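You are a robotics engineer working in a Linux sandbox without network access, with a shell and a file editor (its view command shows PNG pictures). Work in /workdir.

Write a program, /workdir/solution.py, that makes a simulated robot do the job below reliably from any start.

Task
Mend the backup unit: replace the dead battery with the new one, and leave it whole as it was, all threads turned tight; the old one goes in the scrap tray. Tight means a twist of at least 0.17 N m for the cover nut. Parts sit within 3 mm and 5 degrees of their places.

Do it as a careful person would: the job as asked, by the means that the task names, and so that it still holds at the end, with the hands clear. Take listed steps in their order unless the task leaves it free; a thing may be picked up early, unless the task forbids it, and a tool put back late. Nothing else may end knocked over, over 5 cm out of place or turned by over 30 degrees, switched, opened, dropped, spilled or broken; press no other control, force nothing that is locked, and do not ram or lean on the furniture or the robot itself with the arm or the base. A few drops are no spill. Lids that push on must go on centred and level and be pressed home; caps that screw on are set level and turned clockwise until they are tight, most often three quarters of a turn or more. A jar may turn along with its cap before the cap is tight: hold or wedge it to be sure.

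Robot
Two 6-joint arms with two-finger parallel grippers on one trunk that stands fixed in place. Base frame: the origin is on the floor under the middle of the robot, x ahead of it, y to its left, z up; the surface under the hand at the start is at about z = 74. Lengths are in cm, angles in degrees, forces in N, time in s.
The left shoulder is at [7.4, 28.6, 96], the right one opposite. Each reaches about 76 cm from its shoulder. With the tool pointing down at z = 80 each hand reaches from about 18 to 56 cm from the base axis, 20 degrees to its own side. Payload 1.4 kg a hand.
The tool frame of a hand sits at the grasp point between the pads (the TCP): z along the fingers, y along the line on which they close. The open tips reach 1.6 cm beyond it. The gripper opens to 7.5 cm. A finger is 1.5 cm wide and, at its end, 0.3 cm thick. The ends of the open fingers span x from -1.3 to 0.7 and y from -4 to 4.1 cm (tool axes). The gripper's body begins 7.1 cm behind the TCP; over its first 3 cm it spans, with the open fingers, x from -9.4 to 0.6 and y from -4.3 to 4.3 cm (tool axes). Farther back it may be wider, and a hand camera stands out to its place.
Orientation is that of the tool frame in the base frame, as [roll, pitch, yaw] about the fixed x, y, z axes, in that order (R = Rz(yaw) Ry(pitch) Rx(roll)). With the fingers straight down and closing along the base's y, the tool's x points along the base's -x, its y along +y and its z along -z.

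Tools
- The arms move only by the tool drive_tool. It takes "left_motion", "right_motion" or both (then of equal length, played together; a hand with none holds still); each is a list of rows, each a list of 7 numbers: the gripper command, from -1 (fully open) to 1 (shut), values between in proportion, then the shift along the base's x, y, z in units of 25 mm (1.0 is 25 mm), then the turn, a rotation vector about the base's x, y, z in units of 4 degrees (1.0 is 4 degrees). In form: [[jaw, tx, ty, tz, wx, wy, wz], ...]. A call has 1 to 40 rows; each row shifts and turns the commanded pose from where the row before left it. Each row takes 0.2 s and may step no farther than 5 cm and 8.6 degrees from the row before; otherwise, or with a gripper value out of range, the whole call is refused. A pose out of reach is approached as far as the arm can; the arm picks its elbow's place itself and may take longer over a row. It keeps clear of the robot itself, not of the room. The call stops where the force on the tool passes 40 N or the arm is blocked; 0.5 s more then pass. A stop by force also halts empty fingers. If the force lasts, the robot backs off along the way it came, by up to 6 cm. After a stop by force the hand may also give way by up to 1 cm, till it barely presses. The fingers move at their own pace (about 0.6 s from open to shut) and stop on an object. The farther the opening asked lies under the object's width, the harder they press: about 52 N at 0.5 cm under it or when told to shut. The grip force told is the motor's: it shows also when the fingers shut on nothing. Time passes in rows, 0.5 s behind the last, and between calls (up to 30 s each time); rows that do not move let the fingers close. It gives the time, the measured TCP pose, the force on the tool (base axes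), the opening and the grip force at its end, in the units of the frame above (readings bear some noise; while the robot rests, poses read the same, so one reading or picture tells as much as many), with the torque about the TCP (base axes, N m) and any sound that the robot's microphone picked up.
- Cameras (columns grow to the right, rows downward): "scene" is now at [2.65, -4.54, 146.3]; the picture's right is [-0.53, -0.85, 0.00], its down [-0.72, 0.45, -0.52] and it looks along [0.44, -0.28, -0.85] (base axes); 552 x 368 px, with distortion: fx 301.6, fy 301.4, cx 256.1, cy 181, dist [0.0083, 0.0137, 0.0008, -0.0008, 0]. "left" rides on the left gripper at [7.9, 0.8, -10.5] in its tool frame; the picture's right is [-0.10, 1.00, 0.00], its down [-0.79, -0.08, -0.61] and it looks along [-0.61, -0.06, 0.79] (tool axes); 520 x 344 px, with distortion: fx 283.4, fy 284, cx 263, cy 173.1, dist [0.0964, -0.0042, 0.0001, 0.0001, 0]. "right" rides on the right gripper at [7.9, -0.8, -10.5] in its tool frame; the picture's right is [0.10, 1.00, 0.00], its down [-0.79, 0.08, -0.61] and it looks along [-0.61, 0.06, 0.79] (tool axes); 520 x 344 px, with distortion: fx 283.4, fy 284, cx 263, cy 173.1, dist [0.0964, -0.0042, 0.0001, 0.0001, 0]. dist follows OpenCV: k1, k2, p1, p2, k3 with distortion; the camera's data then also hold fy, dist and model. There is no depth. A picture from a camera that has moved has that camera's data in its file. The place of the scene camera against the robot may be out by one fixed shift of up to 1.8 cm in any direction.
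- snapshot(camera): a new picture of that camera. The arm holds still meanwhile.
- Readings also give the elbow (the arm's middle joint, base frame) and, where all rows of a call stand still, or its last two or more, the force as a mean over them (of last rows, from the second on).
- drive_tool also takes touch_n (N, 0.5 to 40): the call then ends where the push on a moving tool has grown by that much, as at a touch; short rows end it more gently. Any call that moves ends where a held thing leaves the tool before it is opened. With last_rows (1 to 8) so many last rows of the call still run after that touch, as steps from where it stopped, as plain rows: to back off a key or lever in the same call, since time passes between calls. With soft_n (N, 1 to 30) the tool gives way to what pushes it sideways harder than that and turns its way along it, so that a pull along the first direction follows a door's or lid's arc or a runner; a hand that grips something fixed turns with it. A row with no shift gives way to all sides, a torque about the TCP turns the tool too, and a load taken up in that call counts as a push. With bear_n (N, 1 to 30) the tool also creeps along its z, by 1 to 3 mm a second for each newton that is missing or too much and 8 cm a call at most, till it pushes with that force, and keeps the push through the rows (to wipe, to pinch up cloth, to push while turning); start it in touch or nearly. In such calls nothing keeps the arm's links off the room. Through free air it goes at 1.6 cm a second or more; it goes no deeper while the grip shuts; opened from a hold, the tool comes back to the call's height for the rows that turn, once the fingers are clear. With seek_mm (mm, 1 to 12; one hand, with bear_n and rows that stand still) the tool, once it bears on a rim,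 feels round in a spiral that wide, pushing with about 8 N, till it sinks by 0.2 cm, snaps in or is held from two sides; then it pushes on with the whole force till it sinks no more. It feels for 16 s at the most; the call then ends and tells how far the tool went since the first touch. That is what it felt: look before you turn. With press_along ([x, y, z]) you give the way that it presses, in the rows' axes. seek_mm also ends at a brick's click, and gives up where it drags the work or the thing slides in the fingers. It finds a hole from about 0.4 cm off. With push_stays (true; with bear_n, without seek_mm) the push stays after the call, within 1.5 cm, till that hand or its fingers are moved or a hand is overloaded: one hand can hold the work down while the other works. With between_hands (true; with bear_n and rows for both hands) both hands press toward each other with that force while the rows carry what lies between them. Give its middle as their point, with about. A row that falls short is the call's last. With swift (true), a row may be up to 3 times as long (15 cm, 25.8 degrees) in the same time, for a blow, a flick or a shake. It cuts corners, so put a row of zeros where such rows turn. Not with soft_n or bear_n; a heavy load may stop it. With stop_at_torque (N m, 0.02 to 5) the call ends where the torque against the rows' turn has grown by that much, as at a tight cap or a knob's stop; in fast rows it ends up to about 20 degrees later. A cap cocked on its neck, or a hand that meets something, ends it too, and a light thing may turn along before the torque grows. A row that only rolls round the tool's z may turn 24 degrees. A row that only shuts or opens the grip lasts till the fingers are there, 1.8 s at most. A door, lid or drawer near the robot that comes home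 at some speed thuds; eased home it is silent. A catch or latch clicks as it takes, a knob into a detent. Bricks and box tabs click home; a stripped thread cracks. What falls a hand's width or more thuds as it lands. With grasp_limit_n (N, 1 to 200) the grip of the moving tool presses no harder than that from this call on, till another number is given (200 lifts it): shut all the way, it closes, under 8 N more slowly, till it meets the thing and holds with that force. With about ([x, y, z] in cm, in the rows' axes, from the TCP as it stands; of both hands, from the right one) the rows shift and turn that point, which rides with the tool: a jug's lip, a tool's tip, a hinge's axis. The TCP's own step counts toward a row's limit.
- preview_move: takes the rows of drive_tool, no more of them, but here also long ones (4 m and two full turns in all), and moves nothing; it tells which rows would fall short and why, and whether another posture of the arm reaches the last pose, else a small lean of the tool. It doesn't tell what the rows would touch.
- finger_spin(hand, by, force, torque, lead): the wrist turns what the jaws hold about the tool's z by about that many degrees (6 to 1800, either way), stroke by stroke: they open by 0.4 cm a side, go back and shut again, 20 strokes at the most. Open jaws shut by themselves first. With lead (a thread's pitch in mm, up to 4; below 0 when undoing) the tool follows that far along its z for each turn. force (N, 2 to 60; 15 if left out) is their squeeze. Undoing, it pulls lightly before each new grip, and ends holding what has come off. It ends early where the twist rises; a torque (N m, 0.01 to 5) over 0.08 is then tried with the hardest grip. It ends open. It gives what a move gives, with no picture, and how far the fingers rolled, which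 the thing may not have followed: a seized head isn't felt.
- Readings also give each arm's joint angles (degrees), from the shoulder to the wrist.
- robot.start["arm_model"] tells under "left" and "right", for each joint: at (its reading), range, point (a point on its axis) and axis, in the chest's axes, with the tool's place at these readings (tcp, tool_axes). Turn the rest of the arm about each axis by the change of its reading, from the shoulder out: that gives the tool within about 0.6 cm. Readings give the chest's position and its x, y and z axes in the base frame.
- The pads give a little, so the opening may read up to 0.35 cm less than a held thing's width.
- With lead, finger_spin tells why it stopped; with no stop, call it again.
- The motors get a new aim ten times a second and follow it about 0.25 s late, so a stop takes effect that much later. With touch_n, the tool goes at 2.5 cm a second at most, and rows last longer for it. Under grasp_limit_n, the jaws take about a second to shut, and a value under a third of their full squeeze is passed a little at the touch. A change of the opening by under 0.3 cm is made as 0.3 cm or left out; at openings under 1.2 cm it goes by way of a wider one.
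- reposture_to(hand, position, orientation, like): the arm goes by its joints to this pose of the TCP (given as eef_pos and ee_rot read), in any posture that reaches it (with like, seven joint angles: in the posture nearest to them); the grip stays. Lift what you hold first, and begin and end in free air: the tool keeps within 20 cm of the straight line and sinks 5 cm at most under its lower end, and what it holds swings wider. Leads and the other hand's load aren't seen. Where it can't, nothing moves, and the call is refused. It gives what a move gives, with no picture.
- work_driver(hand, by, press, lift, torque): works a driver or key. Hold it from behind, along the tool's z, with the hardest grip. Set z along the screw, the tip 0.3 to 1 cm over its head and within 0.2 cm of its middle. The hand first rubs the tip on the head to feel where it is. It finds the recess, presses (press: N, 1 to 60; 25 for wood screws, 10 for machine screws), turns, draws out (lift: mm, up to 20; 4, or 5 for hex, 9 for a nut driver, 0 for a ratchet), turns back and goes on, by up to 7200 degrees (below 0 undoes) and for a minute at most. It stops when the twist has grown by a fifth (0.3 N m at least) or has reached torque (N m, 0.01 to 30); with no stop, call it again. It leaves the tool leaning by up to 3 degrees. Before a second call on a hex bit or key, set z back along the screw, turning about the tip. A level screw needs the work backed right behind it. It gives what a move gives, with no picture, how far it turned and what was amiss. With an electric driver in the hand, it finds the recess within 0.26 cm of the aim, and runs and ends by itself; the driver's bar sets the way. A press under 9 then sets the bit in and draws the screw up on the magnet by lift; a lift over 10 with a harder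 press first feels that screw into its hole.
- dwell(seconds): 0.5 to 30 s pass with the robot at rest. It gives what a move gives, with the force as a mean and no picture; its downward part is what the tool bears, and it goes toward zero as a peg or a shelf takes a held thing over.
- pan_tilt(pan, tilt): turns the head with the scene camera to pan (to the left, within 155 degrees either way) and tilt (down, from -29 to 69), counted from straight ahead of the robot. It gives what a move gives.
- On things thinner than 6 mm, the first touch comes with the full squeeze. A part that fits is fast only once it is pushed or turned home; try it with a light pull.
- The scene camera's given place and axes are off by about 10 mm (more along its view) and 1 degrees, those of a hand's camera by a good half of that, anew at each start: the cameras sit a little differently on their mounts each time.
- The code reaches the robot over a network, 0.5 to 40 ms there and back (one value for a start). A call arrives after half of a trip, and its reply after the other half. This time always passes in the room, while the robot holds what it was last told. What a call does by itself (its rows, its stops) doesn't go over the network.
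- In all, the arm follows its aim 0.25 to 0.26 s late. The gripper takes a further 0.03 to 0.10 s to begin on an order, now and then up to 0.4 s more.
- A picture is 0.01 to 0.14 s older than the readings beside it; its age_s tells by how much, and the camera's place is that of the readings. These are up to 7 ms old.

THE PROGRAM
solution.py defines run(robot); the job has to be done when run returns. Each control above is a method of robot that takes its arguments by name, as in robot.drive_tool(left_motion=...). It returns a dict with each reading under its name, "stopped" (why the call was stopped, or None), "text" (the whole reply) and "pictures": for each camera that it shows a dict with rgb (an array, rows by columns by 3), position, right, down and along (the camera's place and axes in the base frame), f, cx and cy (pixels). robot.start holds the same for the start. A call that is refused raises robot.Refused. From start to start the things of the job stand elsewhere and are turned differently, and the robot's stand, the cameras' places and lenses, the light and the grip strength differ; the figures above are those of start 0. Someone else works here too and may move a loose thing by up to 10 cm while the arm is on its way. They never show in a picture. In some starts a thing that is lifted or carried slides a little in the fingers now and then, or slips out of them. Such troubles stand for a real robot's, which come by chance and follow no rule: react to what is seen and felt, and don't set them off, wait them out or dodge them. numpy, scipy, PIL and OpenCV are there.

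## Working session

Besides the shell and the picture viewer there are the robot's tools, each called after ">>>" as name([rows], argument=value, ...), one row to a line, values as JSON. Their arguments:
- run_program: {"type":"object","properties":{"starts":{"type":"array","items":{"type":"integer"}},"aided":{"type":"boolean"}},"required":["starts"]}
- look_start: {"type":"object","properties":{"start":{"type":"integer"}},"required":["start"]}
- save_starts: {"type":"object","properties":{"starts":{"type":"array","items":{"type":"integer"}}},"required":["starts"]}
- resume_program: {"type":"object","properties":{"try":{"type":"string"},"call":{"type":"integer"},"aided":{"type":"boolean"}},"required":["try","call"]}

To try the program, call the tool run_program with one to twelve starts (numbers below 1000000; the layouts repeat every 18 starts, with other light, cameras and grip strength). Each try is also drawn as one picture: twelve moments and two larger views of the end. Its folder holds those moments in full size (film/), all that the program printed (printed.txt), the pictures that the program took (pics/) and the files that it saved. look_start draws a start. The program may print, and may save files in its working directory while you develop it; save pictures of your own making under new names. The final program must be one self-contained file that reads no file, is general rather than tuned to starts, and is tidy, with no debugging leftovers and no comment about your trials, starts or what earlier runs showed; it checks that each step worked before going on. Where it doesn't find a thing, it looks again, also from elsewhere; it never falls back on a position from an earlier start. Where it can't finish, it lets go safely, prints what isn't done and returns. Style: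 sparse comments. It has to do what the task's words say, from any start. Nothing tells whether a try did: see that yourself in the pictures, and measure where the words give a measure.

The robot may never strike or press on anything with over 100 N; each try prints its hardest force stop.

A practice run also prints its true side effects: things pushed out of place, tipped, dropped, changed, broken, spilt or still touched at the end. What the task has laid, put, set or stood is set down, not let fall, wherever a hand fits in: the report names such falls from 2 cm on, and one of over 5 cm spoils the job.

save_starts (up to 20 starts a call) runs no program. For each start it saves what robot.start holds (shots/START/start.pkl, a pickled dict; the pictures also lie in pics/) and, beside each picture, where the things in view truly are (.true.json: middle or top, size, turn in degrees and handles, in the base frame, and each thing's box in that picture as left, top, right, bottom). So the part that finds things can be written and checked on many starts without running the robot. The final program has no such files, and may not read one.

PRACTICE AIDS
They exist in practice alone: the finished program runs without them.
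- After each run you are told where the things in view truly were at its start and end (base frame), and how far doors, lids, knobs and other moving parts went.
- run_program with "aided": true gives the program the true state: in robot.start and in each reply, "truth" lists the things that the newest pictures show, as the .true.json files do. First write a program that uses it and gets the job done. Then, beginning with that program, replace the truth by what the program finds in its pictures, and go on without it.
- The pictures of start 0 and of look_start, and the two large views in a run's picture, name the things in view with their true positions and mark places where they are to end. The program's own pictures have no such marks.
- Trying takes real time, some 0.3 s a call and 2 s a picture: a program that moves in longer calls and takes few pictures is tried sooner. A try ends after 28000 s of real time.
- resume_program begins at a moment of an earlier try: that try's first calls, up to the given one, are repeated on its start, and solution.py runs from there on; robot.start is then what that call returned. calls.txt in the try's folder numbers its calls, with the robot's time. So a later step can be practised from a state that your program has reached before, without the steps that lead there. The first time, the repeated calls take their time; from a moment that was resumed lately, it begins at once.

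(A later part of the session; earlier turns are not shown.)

```bash
cd /workdir && cat src/g_plan.py src/h_bench.py
```

```text
# ---------------------------------------------------------------- planning

HOVER = 4.0


class Leg:
    """One carry: which arm takes the thing how, and where it puts it."""

    def __init__(self, arm, grip, start, target, final, cost):
        self.arm, self.grip, self.start, self.target, self.final, self.cost = arm, grip, start, target, final, cost

    def claim(self, thing):
        """Points that the hand and the thing take up at either end."""
        points = np.vstack([apply(self.grip.T, hand_with_fingers(self.grip.opening)), thing.points])
        return np.vstack([apply(self.start, points), apply(self.target, points)])


class Terrain:
    """What a hand that moves one thing has to keep clear of, and where the thing may be put."""

    def __init__(self, bare, clutter, placed, claims=()):
        built = heights(placed)
        layer = np.maximum(built, clutter)
        self.wide, self.tight = grown(layer, 1.5), grown(layer, 0.5)
        self.bare = bare & (built == 0)
        self.ceiling = np.full(layer.shape, 50, 'f4')
        for P in claims:
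            np.minimum.at(self.ceiling, cells(P), P[:, 2] - TABLE)
        self.ceiling = -grown(-self.ceiling, 2.5)

    def crowding(self, T, opening, inside=False):
        """The cost of the things near each tool pose T; infinite where it is blocked."""
        clear = clearance(self.wide, T, HAND)
        if not inside:
            clear[clearance(self.tight, T, finger_points(opening + 1)) < 0.1] = 0
        return np.where(clear > 0.9, 1 / np.maximum(clear, 0.9), np.inf)

    def effort(self, arm, T, opening, lift, inside=False):
        """The cost of each tool pose T; infinite where it or the lift from it is out of reach or blocked."""
        room = np.minimum(arm.room(T), arm.room(raised(T, lift)))
        cost = np.where(room > 3, 25 / np.maximum(room, 3), np.inf)
        cost[room > 3] += self.crowding(T[room > 3], opening, inside)
        return cost

    def ease(self, arms, grips, places):
        """How well the best of the grips can be had on a thing at each of the places; it goes on below zero."""
        best = np.full(len(places), -200.0)
        for arm, grip in itertools.product(arms, grips):
            T = places @ grip.T
            room = np.minimum(arm.room(T), arm.room(raised(T, HOVER))).clip(None, 20) - 2 * grip.cost
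            k = np.flatnonzero(room > best)
            k = k[self.crowding(T[k], grip.opening) < np.inf]
            best[k] = room[k]
        return best

    def margin(self, thing, places):
        """How far the thing keeps within the bare table at each of the places."""
        return depth_in(self.bare)[cells(apply(places.astype('f4'), thing.points))].min(-1)

    def spots(self, thing):
        """Poses in which the thing can lie on bare table, and their costs."""
        corners = apply(thing.rest, thing.shape.blocks().reshape(-1, 3))
        low, high = corners.min(0), corners.max(0)
        x, y = combos(*(np.linspace(a, b, int((b - a) / 2) + 2) for a, b in zip(low[:2], high[:2])))
        margin = depth_in(self.bare & (self.ceiling > high[2] + 1))
        i, j = 3 * np.array(np.nonzero(margin[:156:3, ::3] > 1.8))
        k, yaw = combos(np.arange(len(i)), np.arange(0, 360, 15))
        T = standing(XS[i[k]], YS[j[k]], yaw)
        least = margin[cells(apply(T.astype('f4'), np.c_[x, y, 0 * x]))].min(1)
        return T[least > 1.8] @ thing.rest, 6 / least[least > 1.8].clip(0, 6)


def tray_spots(tray):
    x, y, yaw = combos(np.arange(-4, 4.1), np.arange(-6, 6.1), np.arange(0, 360, 10))
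    T = standing(x, y, yaw, 0.4)
    margin = ([7.2, 9.2] - np.abs(apply(T, DEAD.blocks()[0])[..., :2])).min((1, 2))
    return tray @ T[margin > 1], 4 / margin[margin > 1]


def plan_route(arms, terrain, thing, goals, goal_costs, seated=None, relay=True, held=None):
    """The cheapest carries that bring the thing to one of the goals, by way of the table if need be.

    A goal in the unit comes with the terrain `seated`. With held = (arm, grip) the thing is in that hand."""
    def efforts(ways, places, within):
        lift, inside = thing.lift if within else HOVER, bool(within)
        return np.array([(within or terrain).effort(arm, places @ grip.T, grip.opening, lift, inside)
                         for arm, grip in ways])

    ways = [(arm, grip) for arm in arms for grip in thing.grips]
    extra = np.array([grip.cost for _, grip in ways])
    first, first_cost = ([held], np.zeros(1)) if held else (ways, efforts(ways, thing.T[None], thing.inside and terrain)[:, 0] + extra)
    first, first_cost = list(itertools.compress(first, first_cost < np.inf)), first_cost[first_cost < np.inf, None]
    if not first or not len(goals):
        return []
    cost = first_cost + efforts(first, goals, seated) + goal_costs
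    i, goal = np.unravel_index(cost.argmin(), cost.shape)
    best, least = [Leg(*first[i], thing.T, goals[goal], True, cost[i, goal])], cost[i, goal]
    if relay and least > 7:
        spots, spot_costs = terrain.spots(thing)
        if len(spots):
            table, first_table = efforts(ways, spots, False), efforts(first, spots, False)
            ends, onward, stages = goals, efforts(ways, goals, seated) + goal_costs, []
            for _ in range(2):
                total = table + (onward.min(1) + extra + 3)[:, None]
                stages.insert(0, (total.argmin(0), onward.argmin(1), ends))
                value = total.min(0) + spot_costs
                cost = first_cost + first_table + value
                i, spot = np.unravel_index(cost.argmin(), cost.shape)
                if cost[i, spot] < least:
                    least = cost[i, spot]
                    best = [Leg(*first[i], thing.T, spots[spot], False, least)]
                    for way_at, end_of, places in stages:
                        way = way_at[spot]
                        spot = end_of[way]
                        best.append(Leg(*ways[way], best[-1].target, places[spot], places is goals, least))
                ends, onward = spots, table + value
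    return best if least < np.inf else []


def plan_slide(arms, arm, terrain, battery):
    """Where to the tool best slides the battery that it pinches, and where the battery then stands."""
    length, way, turn = combos((2, 4, 7, 10, 13), np.arange(0, 360, 20), np.arange(-45, 46, 15))
    move, cost = length[:, None] * rz(way)[:, :, 0], length / 8 + np.abs(turn) / 30
    margin, room = min(1.5, terrain.margin(battery, battery.T)), min(3, arm.room(arm.T))
    for share in (0.25, 0.5, 0.75, 1):
        T = pose(rz(share * turn) @ arm.T[:3, :3], arm.T[:3, 3] + share * move)
        places = T @ inv(arm.T) @ battery.T
        cost += terrain.crowding(T, 6) / 4
        cost[(arm.room(T) < room) | (terrain.margin(battery, places) < margin)] = np.inf
    cost += terrain.effort(arm, T, 7.5, HOVER + 1) / 4
    k = np.flatnonzero(cost < np.inf)
    if len(k):
        i = k[np.argmin(cost[k] - terrain.ease(arms, battery.grips, places[k]))]
        return T[i], places[i]


def pushed(T, point, way, length):
    """Where a standing battery gets to when that point of it is pushed along its own direction `way`."""
    lever, move = np.array([-point[1], point[0]]), length / 8 * rz(way)[:2, 0]
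    turn = lever @ move / (25 + lever @ lever)
    return T @ np.linalg.matrix_power(standing(*move - turn * lever, np.degrees(turn), 0), 8)


def plan_push(arms, terrain, without, battery):
    """The push with the shut fingers that brings a battery best within reach; gives arm, start, end and outcome."""
    def overlap(T, place):
        P = apply(inv(place) @ T, finger_points(0)) - 2.6 * UP
        return ([4.85, 2.15, 2.6] - np.abs(P)).min(-1).max(-1)

    touches = [((x, -2.15 * k, 2.2), 90 * k) for x in (-3.7, 3.7) for k in (-1, 1)]
    touches += [((-4.85 * k, y, 2.2), 90 - 90 * k) for y in (-1.2, 1.2) for k in (-1, 1)]
    turn, lean, roll = combos(np.arange(-60, 61, 10), (44, 52, 60, 68), (-90, -50, 0, 50, 90))
    found = []
    for (point, way), slant, length in itertools.product(touches, (-18, 0, 18), (2, 3.5, 5, 6.5, 8)):
        after = pushed(battery.T, point, way + slant, length)
        if without.margin(battery, after) < 0.7:
            continue
        first, last = apply(battery.T, point), apply(after, point)
        R = down(bearing(last - first) + turn, lean) @ rz(roll)
        start, touch, end = (pose(R, tip - 1.6 * R[:, :, 2]) for tip in (first - 2 * unit(last - first), first, last))
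        awkward = np.abs(turn) / 20 + np.abs(roll) / 60 + 99 * (np.maximum(overlap(touch, battery.T), overlap(end, after)) > 0.7)
        for arm in arms:
            cost = terrain.effort(arm, start, 0, HOVER + 1) + without.effort(arm, end, 0, 0) + awkward
            if cost[i := cost.argmin()] < 99:
                found.append((cost[i] / 4 + length / 2 + abs(slant) / 12, arm, start[i], end[i], after))
    now, *then = without.ease(arms, battery.grips + PINCHES, np.array([battery.T] + [f[-1] for f in found]))
    found = [(f[0] - min(ease, 14), *f[1:]) for f, ease in zip(found, then) if ease > now + 1]
    if not found:
        raise Trouble(f'the {battery.name} is out of reach')
    return min(found, key=lambda f: f[0])[1:]


class Stroke:
    """How an arm works a nut: its grip, and the tool's yaws at either end of a stroke and where it has most room."""

    def __init__(self, arm, grip, low, high, best):
        self.arm, self.grip, self.low, self.high, self.best = arm, grip, low, high, best
        self.axis = None

    def at(self, yaw):
        return self.axis @ pose(rz(yaw)) @ self.grip.T

    def yaw(self):
        return self.low + (yaw_of(inv(self.axis) @ self.arm.T @ inv(self.grip.T)) - self.low + 60) % 360 - 60

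    def turn(self, end, step, **options):
        """Turns the tool about the nut's axis to the yaw `end`."""
        start = self.yaw()
        yaws = start + (end - start) * eased(abs(end - start) / step)
        return self.arm.follow(self.arm.ik(self.at(yaws)), swift=True, **options)

    def let_go(self):
        self.arm.relax()
        self.arm.grip(self.grip.opening)


def plan_stroke(ways, terrain, nut, seat):
    found, yaws = [], np.arange(-360, 360, 5)
    for arm, grip in ways:
        T = seat @ pose(rz(yaws)) @ grip.T
        room = np.minimum(arm.room(T), arm.room(raised(T, 2)))
        free = np.isfinite(terrain.effort(arm, T, grip.opening, nut.lift, True)) & (room > 7)
        for bend in (62, 52, 44, 36):
            good = free & (arm.ik(raised(T, 1))[:, 2] > bend)
            run = max((r[good[r]] for r in np.split(np.arange(len(yaws)), np.flatnonzero(~good))), key=len)
            if len(run) > 8:
                trim = max(0, len(run) - 43) // 2
                run = run[trim:len(run) - trim]
                low, high, best = yaws[[run[0], run[-1], run[3 + room[run[3:]].argmax()]]]
                cost = 600 / (high - low) + abs(grip.lean - 15) / 20 + (62 - bend) / 8
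                found.append((cost, Stroke(arm, grip, low, high, best)))
    if not found:
        raise Trouble(f'no arm can turn the {nut.name}')
    return min(found, key=lambda f: f[0])[1]


# ---------------------------------------------------------------- moving about the bench and looking

HOME = np.array([-55.0, -5, 92, 75, 90, 0])


class Bench:
    """What is known of the things, and how the arms move among them and look at them."""

    def __init__(self, robot):
        self.link = Link(robot)
        self.arms = [Arm(self.link, name) for name in ('left', 'right')]
        self.case, self.tray = Thing('backup unit', CASE), Thing('scrap tray', TRAY)
        self.nuts = [make_nut(f'{side} nut', stud) for side, stud in zip(('left', 'right'), STUDS)]
        self.cover, self.bar, self.bridge = make_cover(), make_bar(), make_bridge()
        self.dead, self.new = make_battery('dead battery', DEAD), make_battery('new battery', NEW)
        for part in (*self.nuts, self.cover, self.bar, self.bridge, self.dead):
            part.inside = True
        self.things = [self.case, self.tray, *self.nuts, self.cover, self.bar, self.bridge, self.dead, self.new]
        self.bare, self.clutter = heights([]) > 0, heights([])
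        self.head_error = np.zeros(3)

    def lying(self, *without):
        without += tuple(arm.load for arm in self.arms)
        return [thing for thing in self.things if thing.T is not None and thing not in without]

    def placed(self, *without):
        return [(thing.shape, thing.T) for thing in self.lying(*without)]

    def terrain(self, *without, claims=()):
        return Terrain(self.bare, self.clutter, self.placed(*without), claims)

    def obstacles(self):
        return grown(np.maximum(heights(self.placed()), self.clutter), 2)

    def note(self, thing, T):
        """Takes a measured pose as the thing's, set level on what carries it."""
        if thing is self.case or thing.inside:
            U = T @ inv(thing.seat)
            self.case.T = standing(*apply(U, [0, 0, 6])[:2], yaw_of(U))
            for part in self.things:
                if part.inside:
                    part.T = self.case.T @ part.seat
        else:
            thing.T = raised(levelled(T @ inv(thing.rest)), 0.4 * (thing is self.dead)) @ thing.rest

    def shape_of(self, thing):
        """The thing's shape; for the unit, with what can be seen of the parts in it."""
        if thing is not self.case:
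            return thing.shape
        shape = SHELL if self.cover.inside else CASE
        for part in self.nuts if self.cover.inside else self.things:
            if part.inside:
                shape = shape.plus(part.shape, part.seat[:3, 3])
        return shape

    def travel(self, arm, q):
        """Goes up as far as needed, across and down to the joint angles q."""
        layer, points, u = self.obstacles(), arm.points(), np.linspace(0, 1, 30)[:, None]
        for _ in range(3):
            out, back = rising(arm.side, arm.q), rising(arm.side, q)
            for i, j in sorted(itertools.product(range(len(out)), repeat=2), key=lambda k: k[0] + k[1] + 0.1 * max(k)):
                if clearance(layer, arm.fk(out[i] + u * (back[j] - out[i])), points).min() > 2.5:
                    break
            else:
                raise Trouble(f'the {arm.name} arm has no free way')
            arrived = arm.follow(paced(arm.side, [*out[:i + 1], *back[j::-1]]))
            log('travel', arm.name, i, j, q.round(), 'miss', arm.q - q)  #DEV
            self.check_load(arm)
            if arrived:
                return
        raise Trouble(f'the {arm.name} arm is held up')

    def check_load(self, arm):
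        """Raises if the load has left the fingers."""
        thing = arm.load
        if thing and arm.width < 0.5:
            place = arm.T @ inv(arm.hold.T)
            arm.load, arm.weight = None, 0.0
            off_seat = gap(self.case.T @ thing.seat, place)
            thing.inside = norm(off_seat[:2]) < 0.6 and off_seat[2] < thing.lift + 1
            thing.T = self.case.T @ thing.seat if thing.inside else levelled(place) @ thing.rest
            log('DROPPED', thing.name, off_seat)  #DEV
            arm.relax()
            raise Trouble(f'the {thing.name} slipped back') if thing.inside else Elsewhere(thing)

    def withdraw(self, *arms):
        for arm in arms:
            if np.abs(arm.q - HOME).max() > 8:
                self.travel(arm, HOME)

    def swing(self, arm, T):
        if arm.room(T) < 1:
            raise Trouble(f'the {arm.name} arm does not reach')
        self.withdraw(*(other for other in self.arms if other is not arm))
        self.travel(arm, arm.ik(T))

    def viewpoints(self, arm, point, distance, count):
        """Tool poses, as unlike as may be, from which the hand's camera shows the point."""
        yaw, lean, d = combos(np.arange(-180, 180, 15), np.arange(-20, 51, 10), distance + np.arange(0, 30, 3))
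        R = down(yaw, lean)
        T = pose(R, point - d[:, None] * (R @ [-0.25, 0, 0.97]))
        q = arm.ik(T) - arm.offset
        good = (slack(q) > 10) & (q[:, 0] < 50) & (q[:, 0] > -110) & (norm(T[:, :2, 3] - shoulder(arm.side)[:2]) > 18)
        good[good] = clearance(self.obstacles(), T[good], arm.points()) > 4
        if not good.any():
            return []
        good &= d <= d[good].min() + 7
        T, q = T[good], q[good] * [1, 1, 1, 1, 1, 0.6]
        chosen = [np.argmin(d[good] + np.abs(lean[good] - 10) / 5 + np.abs(q[:, 4:] - [90, 0]).sum(1) / 8)]
        while len(chosen) < min(count, len(q)):
            chosen.append(norm(q[:, None] - q[chosen]).min(1).argmax())
        return list(T[chosen])

    def nearest(self, point):
        return sorted(self.arms, key=lambda arm: norm(point[:2] - shoulder(arm.side)[:2]))

    def glance(self, pan=None):
        """A picture of the scene camera, with the arms in it marked."""
        if pan is not None:
            self.link.call('pan_tilt', pan=float(pan), tilt=55.0)
        view = View(self.link.call('snapshot', camera='scene')['pictures']['scene'])
        view.camera[:3, 3] -= self.head_error
        view.hide(solid for arm in self.arms for solid in arm.links())
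        keep_view(view, 'scene', self.link.readings)  #DEV
        return view

    def loads(self):
        return [(arm.load.shape, arm.T @ inv(arm.hold.T)) for arm in self.arms if arm.load]

    def see(self, thing, view):
        """Measures a thing near its known pose. Gives the pose as the arm that looks must take it."""
        if thing.inside:
            return self.see(self.case, view) @ thing.seat
        shape, others = self.shape_of(thing), self.loads()
        others += [(t.shape, t.T) for t in self.lying(thing) if not (t.inside and thing is self.case)]
        frame = pose(p=apply(thing.T, shape.blocks().mean((0, 1))))
        least = 0.28 if thing is self.tray else 0.42
        for spread, fit in (((0.4, 0.4, 0.2, 0.6, 0.6, 1.5), 0.6), ((1.5, 1.5, 0.3, 0.8, 0.8, 5), least)):
            match = view.track(shape, thing.T, spread, others, frame)
            likeness = view.likeness(shape, match.T, others)
            log('see', thing.name, spread[0], 'fit', match.fit, match.count, 'like', likeness, gap(thing.T, match.T), 'err', error(thing.name, match.T, thing.shape))  #DEV
            keep_track(view, self, 'see', thing, thing.T, spread, others, frame, match)  #DEV
            if match.fit > fit and match.count > 25 and likeness > 0.4:
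                self.note(thing, match.T)
                return match.T
        raise Elsewhere(thing)

    def spot(self, thing, view, centre, radius):
        """Searches a picture for a thing that lies on the table."""
        avoid = [t.T[:3, 3] for t in self.lying(thing) if not t.inside and t is not self.tray]
        yaws = [0] if thing.shape is NUT else range(0, 360, 8)
        T, score = view.search(self.shape_of(thing), centre, radius, thing.rest, yaws, avoid)
        log('spot', thing.name, score, T is not None and (T[:3, 3], yaw_of(T).round()), 'err', T is not None and error(thing.name, T, thing.shape))  #DEV
        if score > 0.5:
            self.note(thing, T)
        return score > 0.5

    def inspect(self, thing):
        """Goes to measure a thing from near by."""
        for arm in self.nearest(thing.T[:3, 3]):
            for T in self.viewpoints(arm, thing.T[:3, 3] + 3 * UP, 12, 1):
                self.swing(arm, T)
                return self.see(thing, arm.look())
        raise Trouble(f'no hand can look at the {thing.name}')

    def find(self, thing, centres, radius):
        """Searches round the centres, from the head and then from the hands."""
        if thing.shape is not NUT:
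            self.withdraw(*self.arms)
            if self.spot(thing, self.glance(bearing(centres[0])), centres[0], radius):
                return
        for k, centre in itertools.product(range(3), centres):
            for arm in sorted(self.nearest(centre), key=lambda arm: arm.load is not None)[:1 + k]:
                for T in self.viewpoints(arm, np.r_[centre[:2], TABLE], 22, 3)[k:k + 1]:
                    self.swing(arm, T)
                    if self.spot(thing, arm.look(), centre, radius):
                        return
        raise Trouble(f'the {thing.name} is not found')

    def persist(self, action, *arguments):
        """Does something, trying again after a setback and looking for what has been moved."""
        for tries_left in range(5, -1, -1):
            try:
                return action(*arguments)
            except Trouble as trouble:
                log('TROUBLE', trouble)  #DEV
                if not tries_left:
                    raise
                if isinstance(trouble, Elsewhere):
                    self.find(trouble.thing, [trouble.thing.T[:3, 3]], 15)

    def calibrate(self, arm, first):
        """Finds the errors of the arm's joint readings from pictures of the closed unit."""
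        middle, pivot, seen = pose(p=COVER_TOP * UP), pose(p=shoulder(arm.side)), []
        known = np.r_[self.case.T[:2, 3], yaw_of(self.case.T)]
        spread = [0.7, 0.7, 0.7, 4, 3, 3, 3, 3, 3, 0.6, 0.6, 0.3, *[10 if first else 0.3] * 3]

        def base(x):
            return pivot @ twist(x[6:12]) @ inv(pivot)

        def misfit(x):
            """x holds the errors of the joints, of the shoulder's pose and of the unit's place."""
            q, units = map(np.array, zip(*seen))
            hands = base(x) @ fk(arm.side, q + x[:6])
            misses = [untwist(T) for T in inv(standing(*known + x[12:]) @ middle) @ hands @ units @ middle]
            misses = (misses / np.repeat([0.12, 0.3], 3)).ravel()
            # The errors turn the hand by degrees, but shift the fingertips little.
            tips = (hands - fk(arm.side, q))[:, :3, 3].mean(0)
            return np.r_[misses / (1 + misses ** 2 / 4) ** 0.25, tips / 0.3, x / spread]

        for T in self.viewpoints(arm, apply(self.case.T, COVER_TOP * UP), 7, 9):
            self.swing(arm, T)
            view = arm.look()
            doubt = (0.6, 0.6, 0.3, 1, 1, 1.5) if seen else (1.5, 1.5, 0.4, 3, 3, 3)
            match = view.track(CLOSED, self.case.T, doubt, frame=pose(p=arm.T[:3, 3]))
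            log('calibration view', match.fit, gap(self.case.T, match.T))  #DEV
            keep_track(view, self, 'cal', self.case, self.case.T, doubt, [], pose(p=arm.T[:3, 3]), match)  #DEV
            if match.fit > 0.7:
                seen.append((arm.raw + arm.play, inv(arm.T) @ view.track(CLOSED, match.T, (0.3, 0.3, 0.3, 2, 2, 2)).T))
                x = least_squares(misfit, np.zeros(15)).x
                arm.offset, arm.base = x[:6], base(x)
                if first:
                    self.note(self.case, standing(*known + x[12:]))
                log('offset', x, 'rms', np.sqrt((misfit(x)[:-18].reshape(-1, 6) ** 2).mean(0)), 'err', error('backup unit', standing(*known + x[12:]), CASE))  #DEV
            if len(seen) == (7 if first else 5):
                break
        if first and len(seen) < 3:
            raise Elsewhere(self.case)

    def survey(self):
        pan = self.link.readings['head pan, tilt'][0]
        before = self.glance(pan)
        for arm in self.arms:
            arm.find_mount()
            arm.restart()
            self.travel(arm, HOME)
            arm.find_mount()
            arm.grip(7.5)
        view = self.glance().filled(before)
        ahead = rz(pan) @ [55, 0, 0]
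        if not self.spot(self.case, view, ahead, 40):
            self.find(self.case, [rz(pan + turn) @ [50, 0, 0] for turn in (25, 0, -25, 50, -50)], 25)
        seen_from_head = self.case.T
        missing = [t for t in (self.new, self.tray) if not self.spot(t, view, (ahead + self.case.T[:3, 3]) / 2, 55)]
        self.bare, self.clutter = bare_ground(view, self.placed())
        for thing in missing:
            self.find(thing, self.hiding_places(view), 20)
        for arm in self.nearest(self.case.T[:3, 3]):
            self.persist(self.calibrate, arm, not any(a.offset.any() for a in self.arms))
        self.head_error = seen_from_head[:3, 3] - self.case.T[:3, 3]
        log('head error', self.head_error)  #DEV
        view.camera[:3, 3] -= self.head_error
        for thing in (self.tray, self.new):
            if thing not in missing:
                thing.T = pose(p=-self.head_error) @ thing.T
            self.persist(self.inspect, thing)
        self.bare, self.clutter = bare_ground(view, self.placed())

    def hiding_places(self, view):
        """Points near the known things round which the head has seen no bare table, nearest first."""
        points = np.transpose(combos(np.arange(0, 76, 15.0), np.arange(-75, 76, 15.0), [TABLE]))
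        known = np.array([thing.T[:3, 3] for thing in self.lying()])
        far = norm(points[:, None] - known).min(1) + 30 * view.shows(view.project(apply(inv(view.camera), points)))
        return points[np.argsort(far + 30 * self.bare[cells(points)])[:8]]
```

```bash
cd /workdir && cat src/i_job.py
```

```text
# ---------------------------------------------------------------- handling the parts

TIGHT = 0.36  # N m as read, well over what the job asks plus the joints' friction
SEARCH = [(0, 0)] * 3 + [r * rz(137.5 * k)[:2, 0] for k, r in enumerate(0.07 * np.sqrt(np.arange(2, 18)))]


class Job(Bench):
    def holder(self, thing):
        return next((arm for arm in self.arms if arm.load is thing), None)

    def gauge(self, arm, view):
        """Measures how the load lies in the hand."""
        self.check_load(arm)
        thing, supposed = arm.load, arm.T @ inv(arm.hold.T)
        for spread, fit in (((0.25, 0.06, 0.25, 0.7, 2.5, 1), 0.55), ((0.8, 0.08, 0.8, 1, 9, 1.5), 0.4)):
            match = view.track(thing.shape, supposed, spread, self.placed(), arm.T)
            log('gauge', thing.name, 'fit', match.fit, match.count, 'in tool', untwist(inv(arm.T) @ match.T @ arm.hold.T), 'width', arm.width)  #DEV
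            keep_track(view, self, 'gauge', thing, supposed, spread, self.placed(), arm.T, match)  #DEV
            if match.fit > fit:
                arm.hold.T = inv(match.T) @ arm.T
                return

    def reach(self, thing, arm, grip):
        """Brings the open fingers round the thing; gives its measured pose."""
        arm.grip(grip.opening)
        self.swing(arm, raised(thing.T @ grip.T, HOVER))
        seen = self.see(thing, arm.look())
        if thing.shape is NUT and not thing.inside:
            seen = pose(arm.T[:3, :3] @ grip.T[:3, :3].T, seen[:3, 3])
        T = seen @ grip.T
        if min(arm.room(T), arm.room(raised(T, HOVER))) < 1:
            raise Trouble(f'the {thing.name} is out of reach')
        if norm(gap(arm.T, T)[:2]) > 0.25:
            arm.line(raised(T, HOVER - 0.7))
        arm.settle(T, 0.15)
        log('reach', thing.name, gap(arm.T, T))  #DEV
        if norm(gap(arm.T, T)[:3]) > 0.6:
            arm.line(raised(T, HOVER))
            raise Trouble(f'the fingers are held off the {thing.name}')
        return seen

    def close(self, thing, arm, grip, force=200):
        arm.grip(0, grasp_limit_n=force)
        if not (3.9 if grip.askew else grip.width - 0.4) < arm.width < grip.width + (0.9 if grip.askew else 0.4):
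            log('bad width', arm.width)  #DEV
            arm.grip(grip.opening)
            arm.line(raised(arm.T, HOVER))
            raise Trouble(f'the {thing.name} was missed')

    def take(self, thing, arm, grip):
        seen = self.reach(thing, arm, grip)
        self.close(thing, arm, grip)
        self.lift(thing, arm, grip, seen)

    def lift(self, thing, arm, grip, seen):
        height = thing.lift if thing.inside else HOVER
        arm.load, arm.hold, arm.weight, thing.inside = thing, copy.copy(grip), thing.weight, False
        above = raised(seen @ grip.T, height)
        arm.line(above, step=0.8, free=False)
        log('lift', thing.name, gap(arm.T, above), arm.reading('contact_force'))  #DEV
        self.gauge(arm, arm.look())

    def let_go(self, arm, height):
        thing, grip = arm.load, arm.hold
        thing.T, thing.claims = arm.T @ inv(grip.T), []
        arm.load, arm.weight = None, 0.0
        arm.relax()
        arm.grip(grip.opening)
        arm.line(raised(arm.T, height), step=1)

    def put(self, arm, target, on=None):
        """Sets the load down at the target, which rides on the thing `on` if there is one."""
        thing = arm.load
        self.swing(arm, raised(target @ arm.hold.T, HOVER))
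        view = arm.look()
        self.gauge(arm, view)
        if on:
            place = inv(on.T) @ target
            self.see(on, view)
            target = on.T @ place
        T = target @ arm.hold.T
        if min(arm.room(T), arm.room(raised(T, HOVER))) < 0.5:
            raise Trouble(f'the place for the {thing.name} is out of reach')
        arm.line(raised(T, 0.7), step=1)
        for depth in np.arange(0.2, 3, 0.6):
            arm.line(raised(T, -depth), step=0.3, push=2 + thing.weight / 2)
            log('put', thing.name, depth, gap(T, arm.T), arm.reading('contact_force'))  #DEV
            if arm.T[2, 3] > T[2, 3] - depth:
                break
        self.check_load(arm)
        if arm.T[2, 3] > T[2, 3] + 1.5:
            arm.line(raised(T, HOVER + 1))
            self.bare[cells(apply(target, thing.points))] = False
            raise Elsewhere(on) if on else Trouble(f'something lies under the {thing.name}')
        self.let_go(arm, HOVER)
        self.note(thing, thing.T)
        self.see(thing, arm.look())

    def insert(self, arm, turn=0.0):
        """Brings the load into its guides in the unit; gives the pose of its seat."""
        thing, spin = arm.load, pose(rz(turn))
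        self.swing(arm, raised(self.case.T @ thing.seat @ spin @ arm.hold.T, thing.lift))
        seat = self.case.T @ thing.seat @ spin
        point = inv(arm.hold.T)[:3, 3]

        def over(height, shift=(0, 0)):
            return pose(p=[*shift, height]) @ seat @ arm.hold.T

        def offset():
            return gap(seat, arm.T @ inv(arm.hold.T))

        def measure():
            view = arm.look()
            self.gauge(arm, view)
            return seat if thing is self.cover else self.see(self.case, view) @ thing.seat @ spin

        def entered():
            return offset()[2] < thing.entry - 0.35 and norm(offset()[:2]) < 0.6

        drift, seat = np.zeros(2), measure()
        for k, shift in enumerate(SEARCH):
            if min(arm.room(over(0)), arm.room(over(thing.entry + 1))) < 0.5:
                raise Trouble(f'the seat of the {thing.name} is out of reach')
            arm.line(over(thing.entry + 0.9, shift), step=1)
            if k % 3 == 0:
                seat = measure()
            for _ in range(4):
                arm.nudge(over(thing.entry + 0.5, shift), point)
                log('nudged', offset())  #DEV
                if norm(offset()[:2] - shift) < 0.05:
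                    break
            log('above', thing.name, k, shift, offset())  #DEV
            arm.line(over(thing.entry - 0.5, shift - drift), step=0.3, push=1)
            log('landed', offset(), arm.reading('contact_force'))  #DEV
            if not entered():
                drift = np.clip(drift + 0.7 * (offset()[:2] - shift), -0.3, 0.3)
                ring = [r * rz(60 * i)[:2, 0] for i, r in enumerate([*np.linspace(0.05, 0.25, 12), 0.15, 0])]
                arm.follow(arm.ik(np.array([over(thing.entry - 0.4, shift + s) for s in ring])), push=1)
                log('rubbed', offset(), arm.reading('contact_force'))  #DEV
            self.check_load(arm)
            if entered():
                return pose(p=[*offset()[:2], 0]) @ seat
            if offset()[2] > thing.entry + 0.9:
                break
            if offset()[2] < thing.entry - 0.2:
                arm.line(over(thing.entry + 0.5, offset()[:2]), step=1, free=False)
        arm.line(over(thing.lift, offset()[:2]), step=1, free=False)
        raise Trouble(f'the {thing.name} does not go in')

    def fit(self, arm):
        thing = arm.load
        T = self.insert(arm) @ arm.hold.T
        arm.line(raised(T, 0.2), step=0.4, push=1)
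        for push in (3, 6, 11) if thing is self.bridge else (3, 6):
            arm.line(T, push=push + thing.weight / 2)
            log('press', thing.name, push, gap(T, arm.T), arm.reading('contact_force'))  #DEV
        self.check_load(arm)
        if arm.T[2, 3] > T[2, 3] + 0.35:
            arm.line(raised(T, thing.lift), step=1, free=False)
            raise Trouble(f'the {thing.name} does not go home')
        self.let_go(arm, HOVER)
        thing.inside = True
        self.note(self.case, self.case.T)
        if not self.seated(thing, arm):
            raise Trouble(f'the {thing.name} does not sit right')

    def seated(self, thing, arm):
        """Whether the part, just let go, is seen to sit in its place."""
        there = False
        for T in [None, *self.viewpoints(arm, thing.T[:3, 3], 10, 2)]:
            if T is not None:
                self.swing(arm, T)
            view, seat = arm.look(), self.case.T @ thing.seat
            with contextlib.suppress(Elsewhere):
                seat = self.see(self.case, view) @ thing.seat
            match = view.track(thing.shape, seat, (0.3, 0.3, 0.3, 2, 2, 2), self.placed(thing))
            miss = untwist(inv(seat) @ match.T)
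            log('seat', thing.name, match.fit, miss)  #DEV
            keep_track(view, self, 'seat', thing, seat, (0.3, 0.3, 0.3, 2, 2, 2), self.placed(thing), seat, match)  #DEV
            if match.fit > 0.4 and norm(miss[:2]) < 0.4 and miss[2] < 0.25 and norm(miss[3:5]) < 3.5:
                return True
            there |= match.fit > 0.3
        if not there:
            thing.inside = False
            raise Elsewhere(thing)
        return False

    def plan(self, thing, goal, without=()):
        """A route to the goal: the unit, the tray or, with None, a spot on the table."""
        arm = self.holder(thing)
        claims = [claim for other in self.things if other is not thing for claim in other.claims]
        for kept_free in (claims, []):
            terrain = self.terrain(thing, *without, claims=kept_free)
            if goal is self.case:
                goals, costs = (self.case.T @ thing.seat)[None], np.zeros(1)
            elif goal is self.tray:
                goals, costs = tray_spots(self.tray.T)
            else:
                goals, costs = terrain.spots(thing)
                costs = costs + norm(goals[:, :2, 3] - self.case.T[:2, 3]) / 30
            seated = goal is self.case and Terrain(self.bare, self.clutter, [(CASE, self.case.T)] + [
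                (t.shape, t.T) for t in self.lying(thing, self.case) if not t.inside or thing is not self.new])
            route = plan_route(self.arms, terrain, thing, goals, costs, seated, goal is not None, arm and (arm, arm.hold))
            log('route', thing.name, show_route(route))  #DEV
            if route or not claims:
                break
        return route

    def carry(self, thing, leg, goal):
        arm, fitting = leg.arm, leg.final and goal is self.case
        blind = fitting and thing is self.cover  # the cover in the hand hides the unit
        if not arm.load:
            if blind:
                self.swing(arm, raised(leg.target @ leg.grip.T, HOVER))
                self.see(self.case, arm.look())
            self.take(thing, arm, leg.grip)
        if not fitting:
            return self.put(arm, leg.target, goal if leg.final else None)
        try:
            self.fit(arm)
        except Trouble:
            if blind and arm.load:
                self.move(thing)
            raise

    def move(self, thing, goal=None):
        for _ in range(8):
            if not (goal or thing.inside or self.holder(thing)):
                return
            route = self.plan(thing, goal)
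            if route:
                self.carry(thing, route[0], goal)
                if route[0].final:
                    return
            elif thing is self.new and not self.holder(thing) and not thing.inside:
                self.draw_nearer()
            else:
                break
        raise Trouble(f'there is no way to move the {thing.name}')

    def draw_nearer(self):
        """Slides the new battery nearer by one end, or pushes it round till that can be done."""
        battery, terrain = self.new, self.terrain(self.new)
        ways = list(itertools.product(self.arms, PINCHES))
        costs = [terrain.effort(arm, battery.T[None] @ grip.T, grip.opening, HOVER)[0] + grip.cost for arm, grip in ways]
        if min(costs) < np.inf:
            arm, grip = ways[np.argmin(costs)]
            log('pinch', arm.name, grip.askew, grip.lean, min(costs), arm.ik(battery.T @ grip.T).round())  #DEV
            self.reach(battery, arm, grip)
            self.close(battery, arm, grip, 30)
            tip = pose(p=apply(arm.T, [0, 0, 1]))
            righted = grip.askew * np.clip((grip.width - arm.width) / (grip.width - 4.2), 0, 1)
            battery.T = levelled(tip @ pose(rz(righted)) @ inv(tip) @ battery.T)
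            slide = plan_slide(self.arms, arm, terrain, battery)
            log('slide', arm.width, righted, slide and gap(arm.T, slide[0]))  #DEV
            if slide:
                arm.line(raised(slide[0], 0.2), step=0.8, free=False)
                battery.T = levelled(arm.T @ inv(slide[0]) @ slide[1])
            arm.relax()
            arm.grip(7.5)
        else:
            arm, start, end, after = plan_push(self.arms, self.terrain(), terrain, battery)
            log('push', arm.name, start[:3, 3], end[:3, 3], arm.ik(start).round(), 'expect', after[:2, 3], yaw_of(after))  #DEV
            planned_for = battery.T
            arm.grip(0)
            self.swing(arm, raised(start, HOVER + 1))
            self.see(battery, arm.look())
            if norm(untwist(inv(planned_for) @ battery.T) / [1, 1, 1, 5, 5, 5]) > 1.2:
                return
            start, end, after = (battery.T @ inv(planned_for) @ T for T in (start, end, after))
            arm.settle(start, 0.4)
            arm.line(end, step=0.4, free=False)
            log('pushed', gap(end, arm.T), arm.reading('contact_force'))  #DEV
            battery.T = after
            arm.line(start, step=1)
        arm.line(raised(arm.T, HOVER + 1), step=1)
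        arm.grip(7.5)
        self.persist(self.inspect, battery)

    def prepare(self):
        """Brings the new battery within one carry of the unit, and keeps room for the big moves."""
        removed = (*self.nuts, self.cover, self.bar, self.bridge)
        for _ in range(10):
            route = self.plan(self.new, self.case)
            if self.holder(self.new) and len(route) < 2:
                self.move(self.new)
            elif len(route) > 1:
                self.carry(self.new, route[0], self.case)
            elif route := route or self.plan(self.new, self.case, removed):
                break
            else:
                self.draw_nearer()
        else:
            raise Trouble('the new battery is out of reach')
        self.new.claims = [leg.claim(self.new) for leg in route]
        for thing, goal, without in ((self.dead, self.tray, removed), (self.cover, None, self.nuts)):
            thing.claims = [leg.claim(thing) for leg in self.plan(thing, goal, without)]

    def unscrew(self, nut):
        if nut.inside:
            stroke = plan_stroke(itertools.product(self.arms, nut.grips), self.terrain(nut), nut, nut.T)
            arm, grip, span = stroke.arm, stroke.grip, stroke.high - stroke.low
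            log('stroke', arm.name, grip.lean, stroke.low, stroke.high, stroke.best)  #DEV
            stroke.axis = self.reach(nut, arm, grip.turned(stroke.low))
            for turned in range(span, 12 * 360, span):
                self.close(nut, arm, grip, 40)
                start, end = arm.T[2, 3], stroke.at(stroke.high)
                stroke.turn(stroke.high, 12, push=-2.5)
                log('undo', turned, gap(end, arm.T), arm.reading('contact_force'), arm.reading('torque'), arm.width)  #DEV
                if arm.T[2, 3] > start + 0.3 or turned > 5.5 * 360:
                    arm.line(raised(end, 1), step=0.4, push=-1.5)
                    log('pull', gap(end, arm.T), arm.reading('contact_force'))  #DEV
                    if arm.T[2, 3] > end[2, 3] + 0.8:
                        break
                stroke.let_go()
                stroke.axis = raised(stroke.axis, PITCH * span / 360 * (turned < 6.5 * 360))
                stroke.turn(stroke.low, 20)
                log('back', gap(stroke.at(stroke.low), arm.T))  #DEV
            else:
                arm.line(raised(arm.T, HOVER))
                raise Trouble(f'the {nut.name} does not come off')
            self.lift(nut, arm, grip, stroke.axis @ pose(rz(stroke.high)))
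        self.move(nut)

    def start_nut(self, nut):
        """Brings the nut onto its stud, or the fingers round it if it is there; gives the stroke to turn it."""
        terrain, arm, yaws = self.terrain(nut), self.holder(nut), np.arange(0, 360, 15)
        ways = [(arm, arm.hold)] if arm else list(itertools.product(self.arms, nut.grips))
        if not arm and not nut.inside:
            places = nut.T @ pose(rz(yaws))
            efforts = {(a, g): terrain.effort(a, places @ g.T, g.opening, HOVER) for a, g in ways}
            ways = [way for way in ways if efforts[way].min() < np.inf]
        stroke = plan_stroke(ways, terrain, nut, self.case.T @ nut.seat)
        arm, grip = stroke.arm, stroke.grip
        log('stroke', arm.name, grip.lean, stroke.low, stroke.high, stroke.best)  #DEV
        if nut.inside:
            stroke.axis = self.reach(nut, arm, grip.turned(stroke.best))
            return stroke
        if not arm.load:
            nut.T = places[efforts[arm, grip].argmin()]
            self.take(nut, arm, grip)
        stroke.axis, stroke.grip = raised(self.insert(arm, stroke.best) @ pose(rz(-stroke.best)), 0.5), arm.hold
        arm.load, arm.weight, nut.inside = None, 0.0, True
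        self.note(self.case, self.case.T)
        return stroke

    def screw(self, nut):
        stroke = self.start_nut(nut)
        arm, turned, force, firm, tight = stroke.arm, 0, 30, False, False
        while not tight and turned < 9 * 360:
            self.close(nut, arm, stroke.grip, force)
            start = stroke.yaw()
            if firm:
                stroke.turn(start - 10, 2, push=2.5)
                tight, firm, force = abs(arm.reading('torque')[2]) > TIGHT, False, min(force + 4, 50)
            else:
                firm = not stroke.turn(stroke.low, 12, push=2.5, stop_at_torque=0.3) or abs(arm.reading('torque')[2]) > TIGHT
            log('do', turned, firm, tight, gap(stroke.at(stroke.yaw()), arm.T), arm.reading('contact_force'), arm.reading('torque'), arm.width)  #DEV
            gain = max(start - stroke.yaw(), 20)
            turned += gain
            stroke.let_go()
            if not tight:
                stroke.axis = raised(stroke.axis, -PITCH * gain / 360 * (turned < 6.5 * 360))
                stroke.turn(stroke.best if firm else stroke.high, 20)
        arm.line(raised(arm.T, HOVER), step=1)
        if not self.seated(nut, arm):
            self.unscrew(nut)
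            raise Trouble(f'the {nut.name} does not run down')
        if not tight:
            raise Trouble(f'the {nut.name} does not get tight')

    def stand_down(self):
        """Sets down whatever is held and takes the hands away."""
        for arm in self.arms:
            with contextlib.suppress(Trouble):
                if arm.load:
                    self.move(arm.load)
            with contextlib.suppress(Trouble):
                if arm.load:
                    arm.line(raised(arm.T, TABLE - (arm.T @ inv(arm.hold.T))[2, 3]), step=1, free=False, touch_n=10)
                    self.let_go(arm, HOVER)
                self.withdraw(arm)

    def steps(self):
        return [('find the things', self.survey),
                ('bring the new battery within reach', self.prepare),
                *((f'take off the {nut.name}', self.unscrew, nut) for nut in self.nuts),
                *((f'take off the {part.name}', self.move, part) for part in (self.cover, self.bar, self.bridge)),
                ('put the dead battery in the scrap tray', self.move, self.dead, self.tray),
                *((f'fit the {part.name}', self.move, part, self.case)
                  for part in (self.new, self.bridge, self.bar, self.cover)),
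                *((f'tighten the {nut.name}', self.screw, nut) for nut in self.nuts),
                ('clear the hands', self.withdraw, *self.arms)]


def run(robot):
    job = Job(robot)
    steps = job.steps()
    first = restore(job, globals())  #DEV
    for i, (_, *step) in enumerate(steps):
        if i < first: continue  #DEV
        checkpoint(job, i, _)  #DEV
        try:
            job.persist(*step)
        except Trouble as trouble:
            job.stand_down()
            print(f'Stopped: {trouble}. Not done: ' + '; '.join(name for name, *_ in steps[i:]) + '.')
            return
    print('The battery is replaced and the unit is closed.')
```

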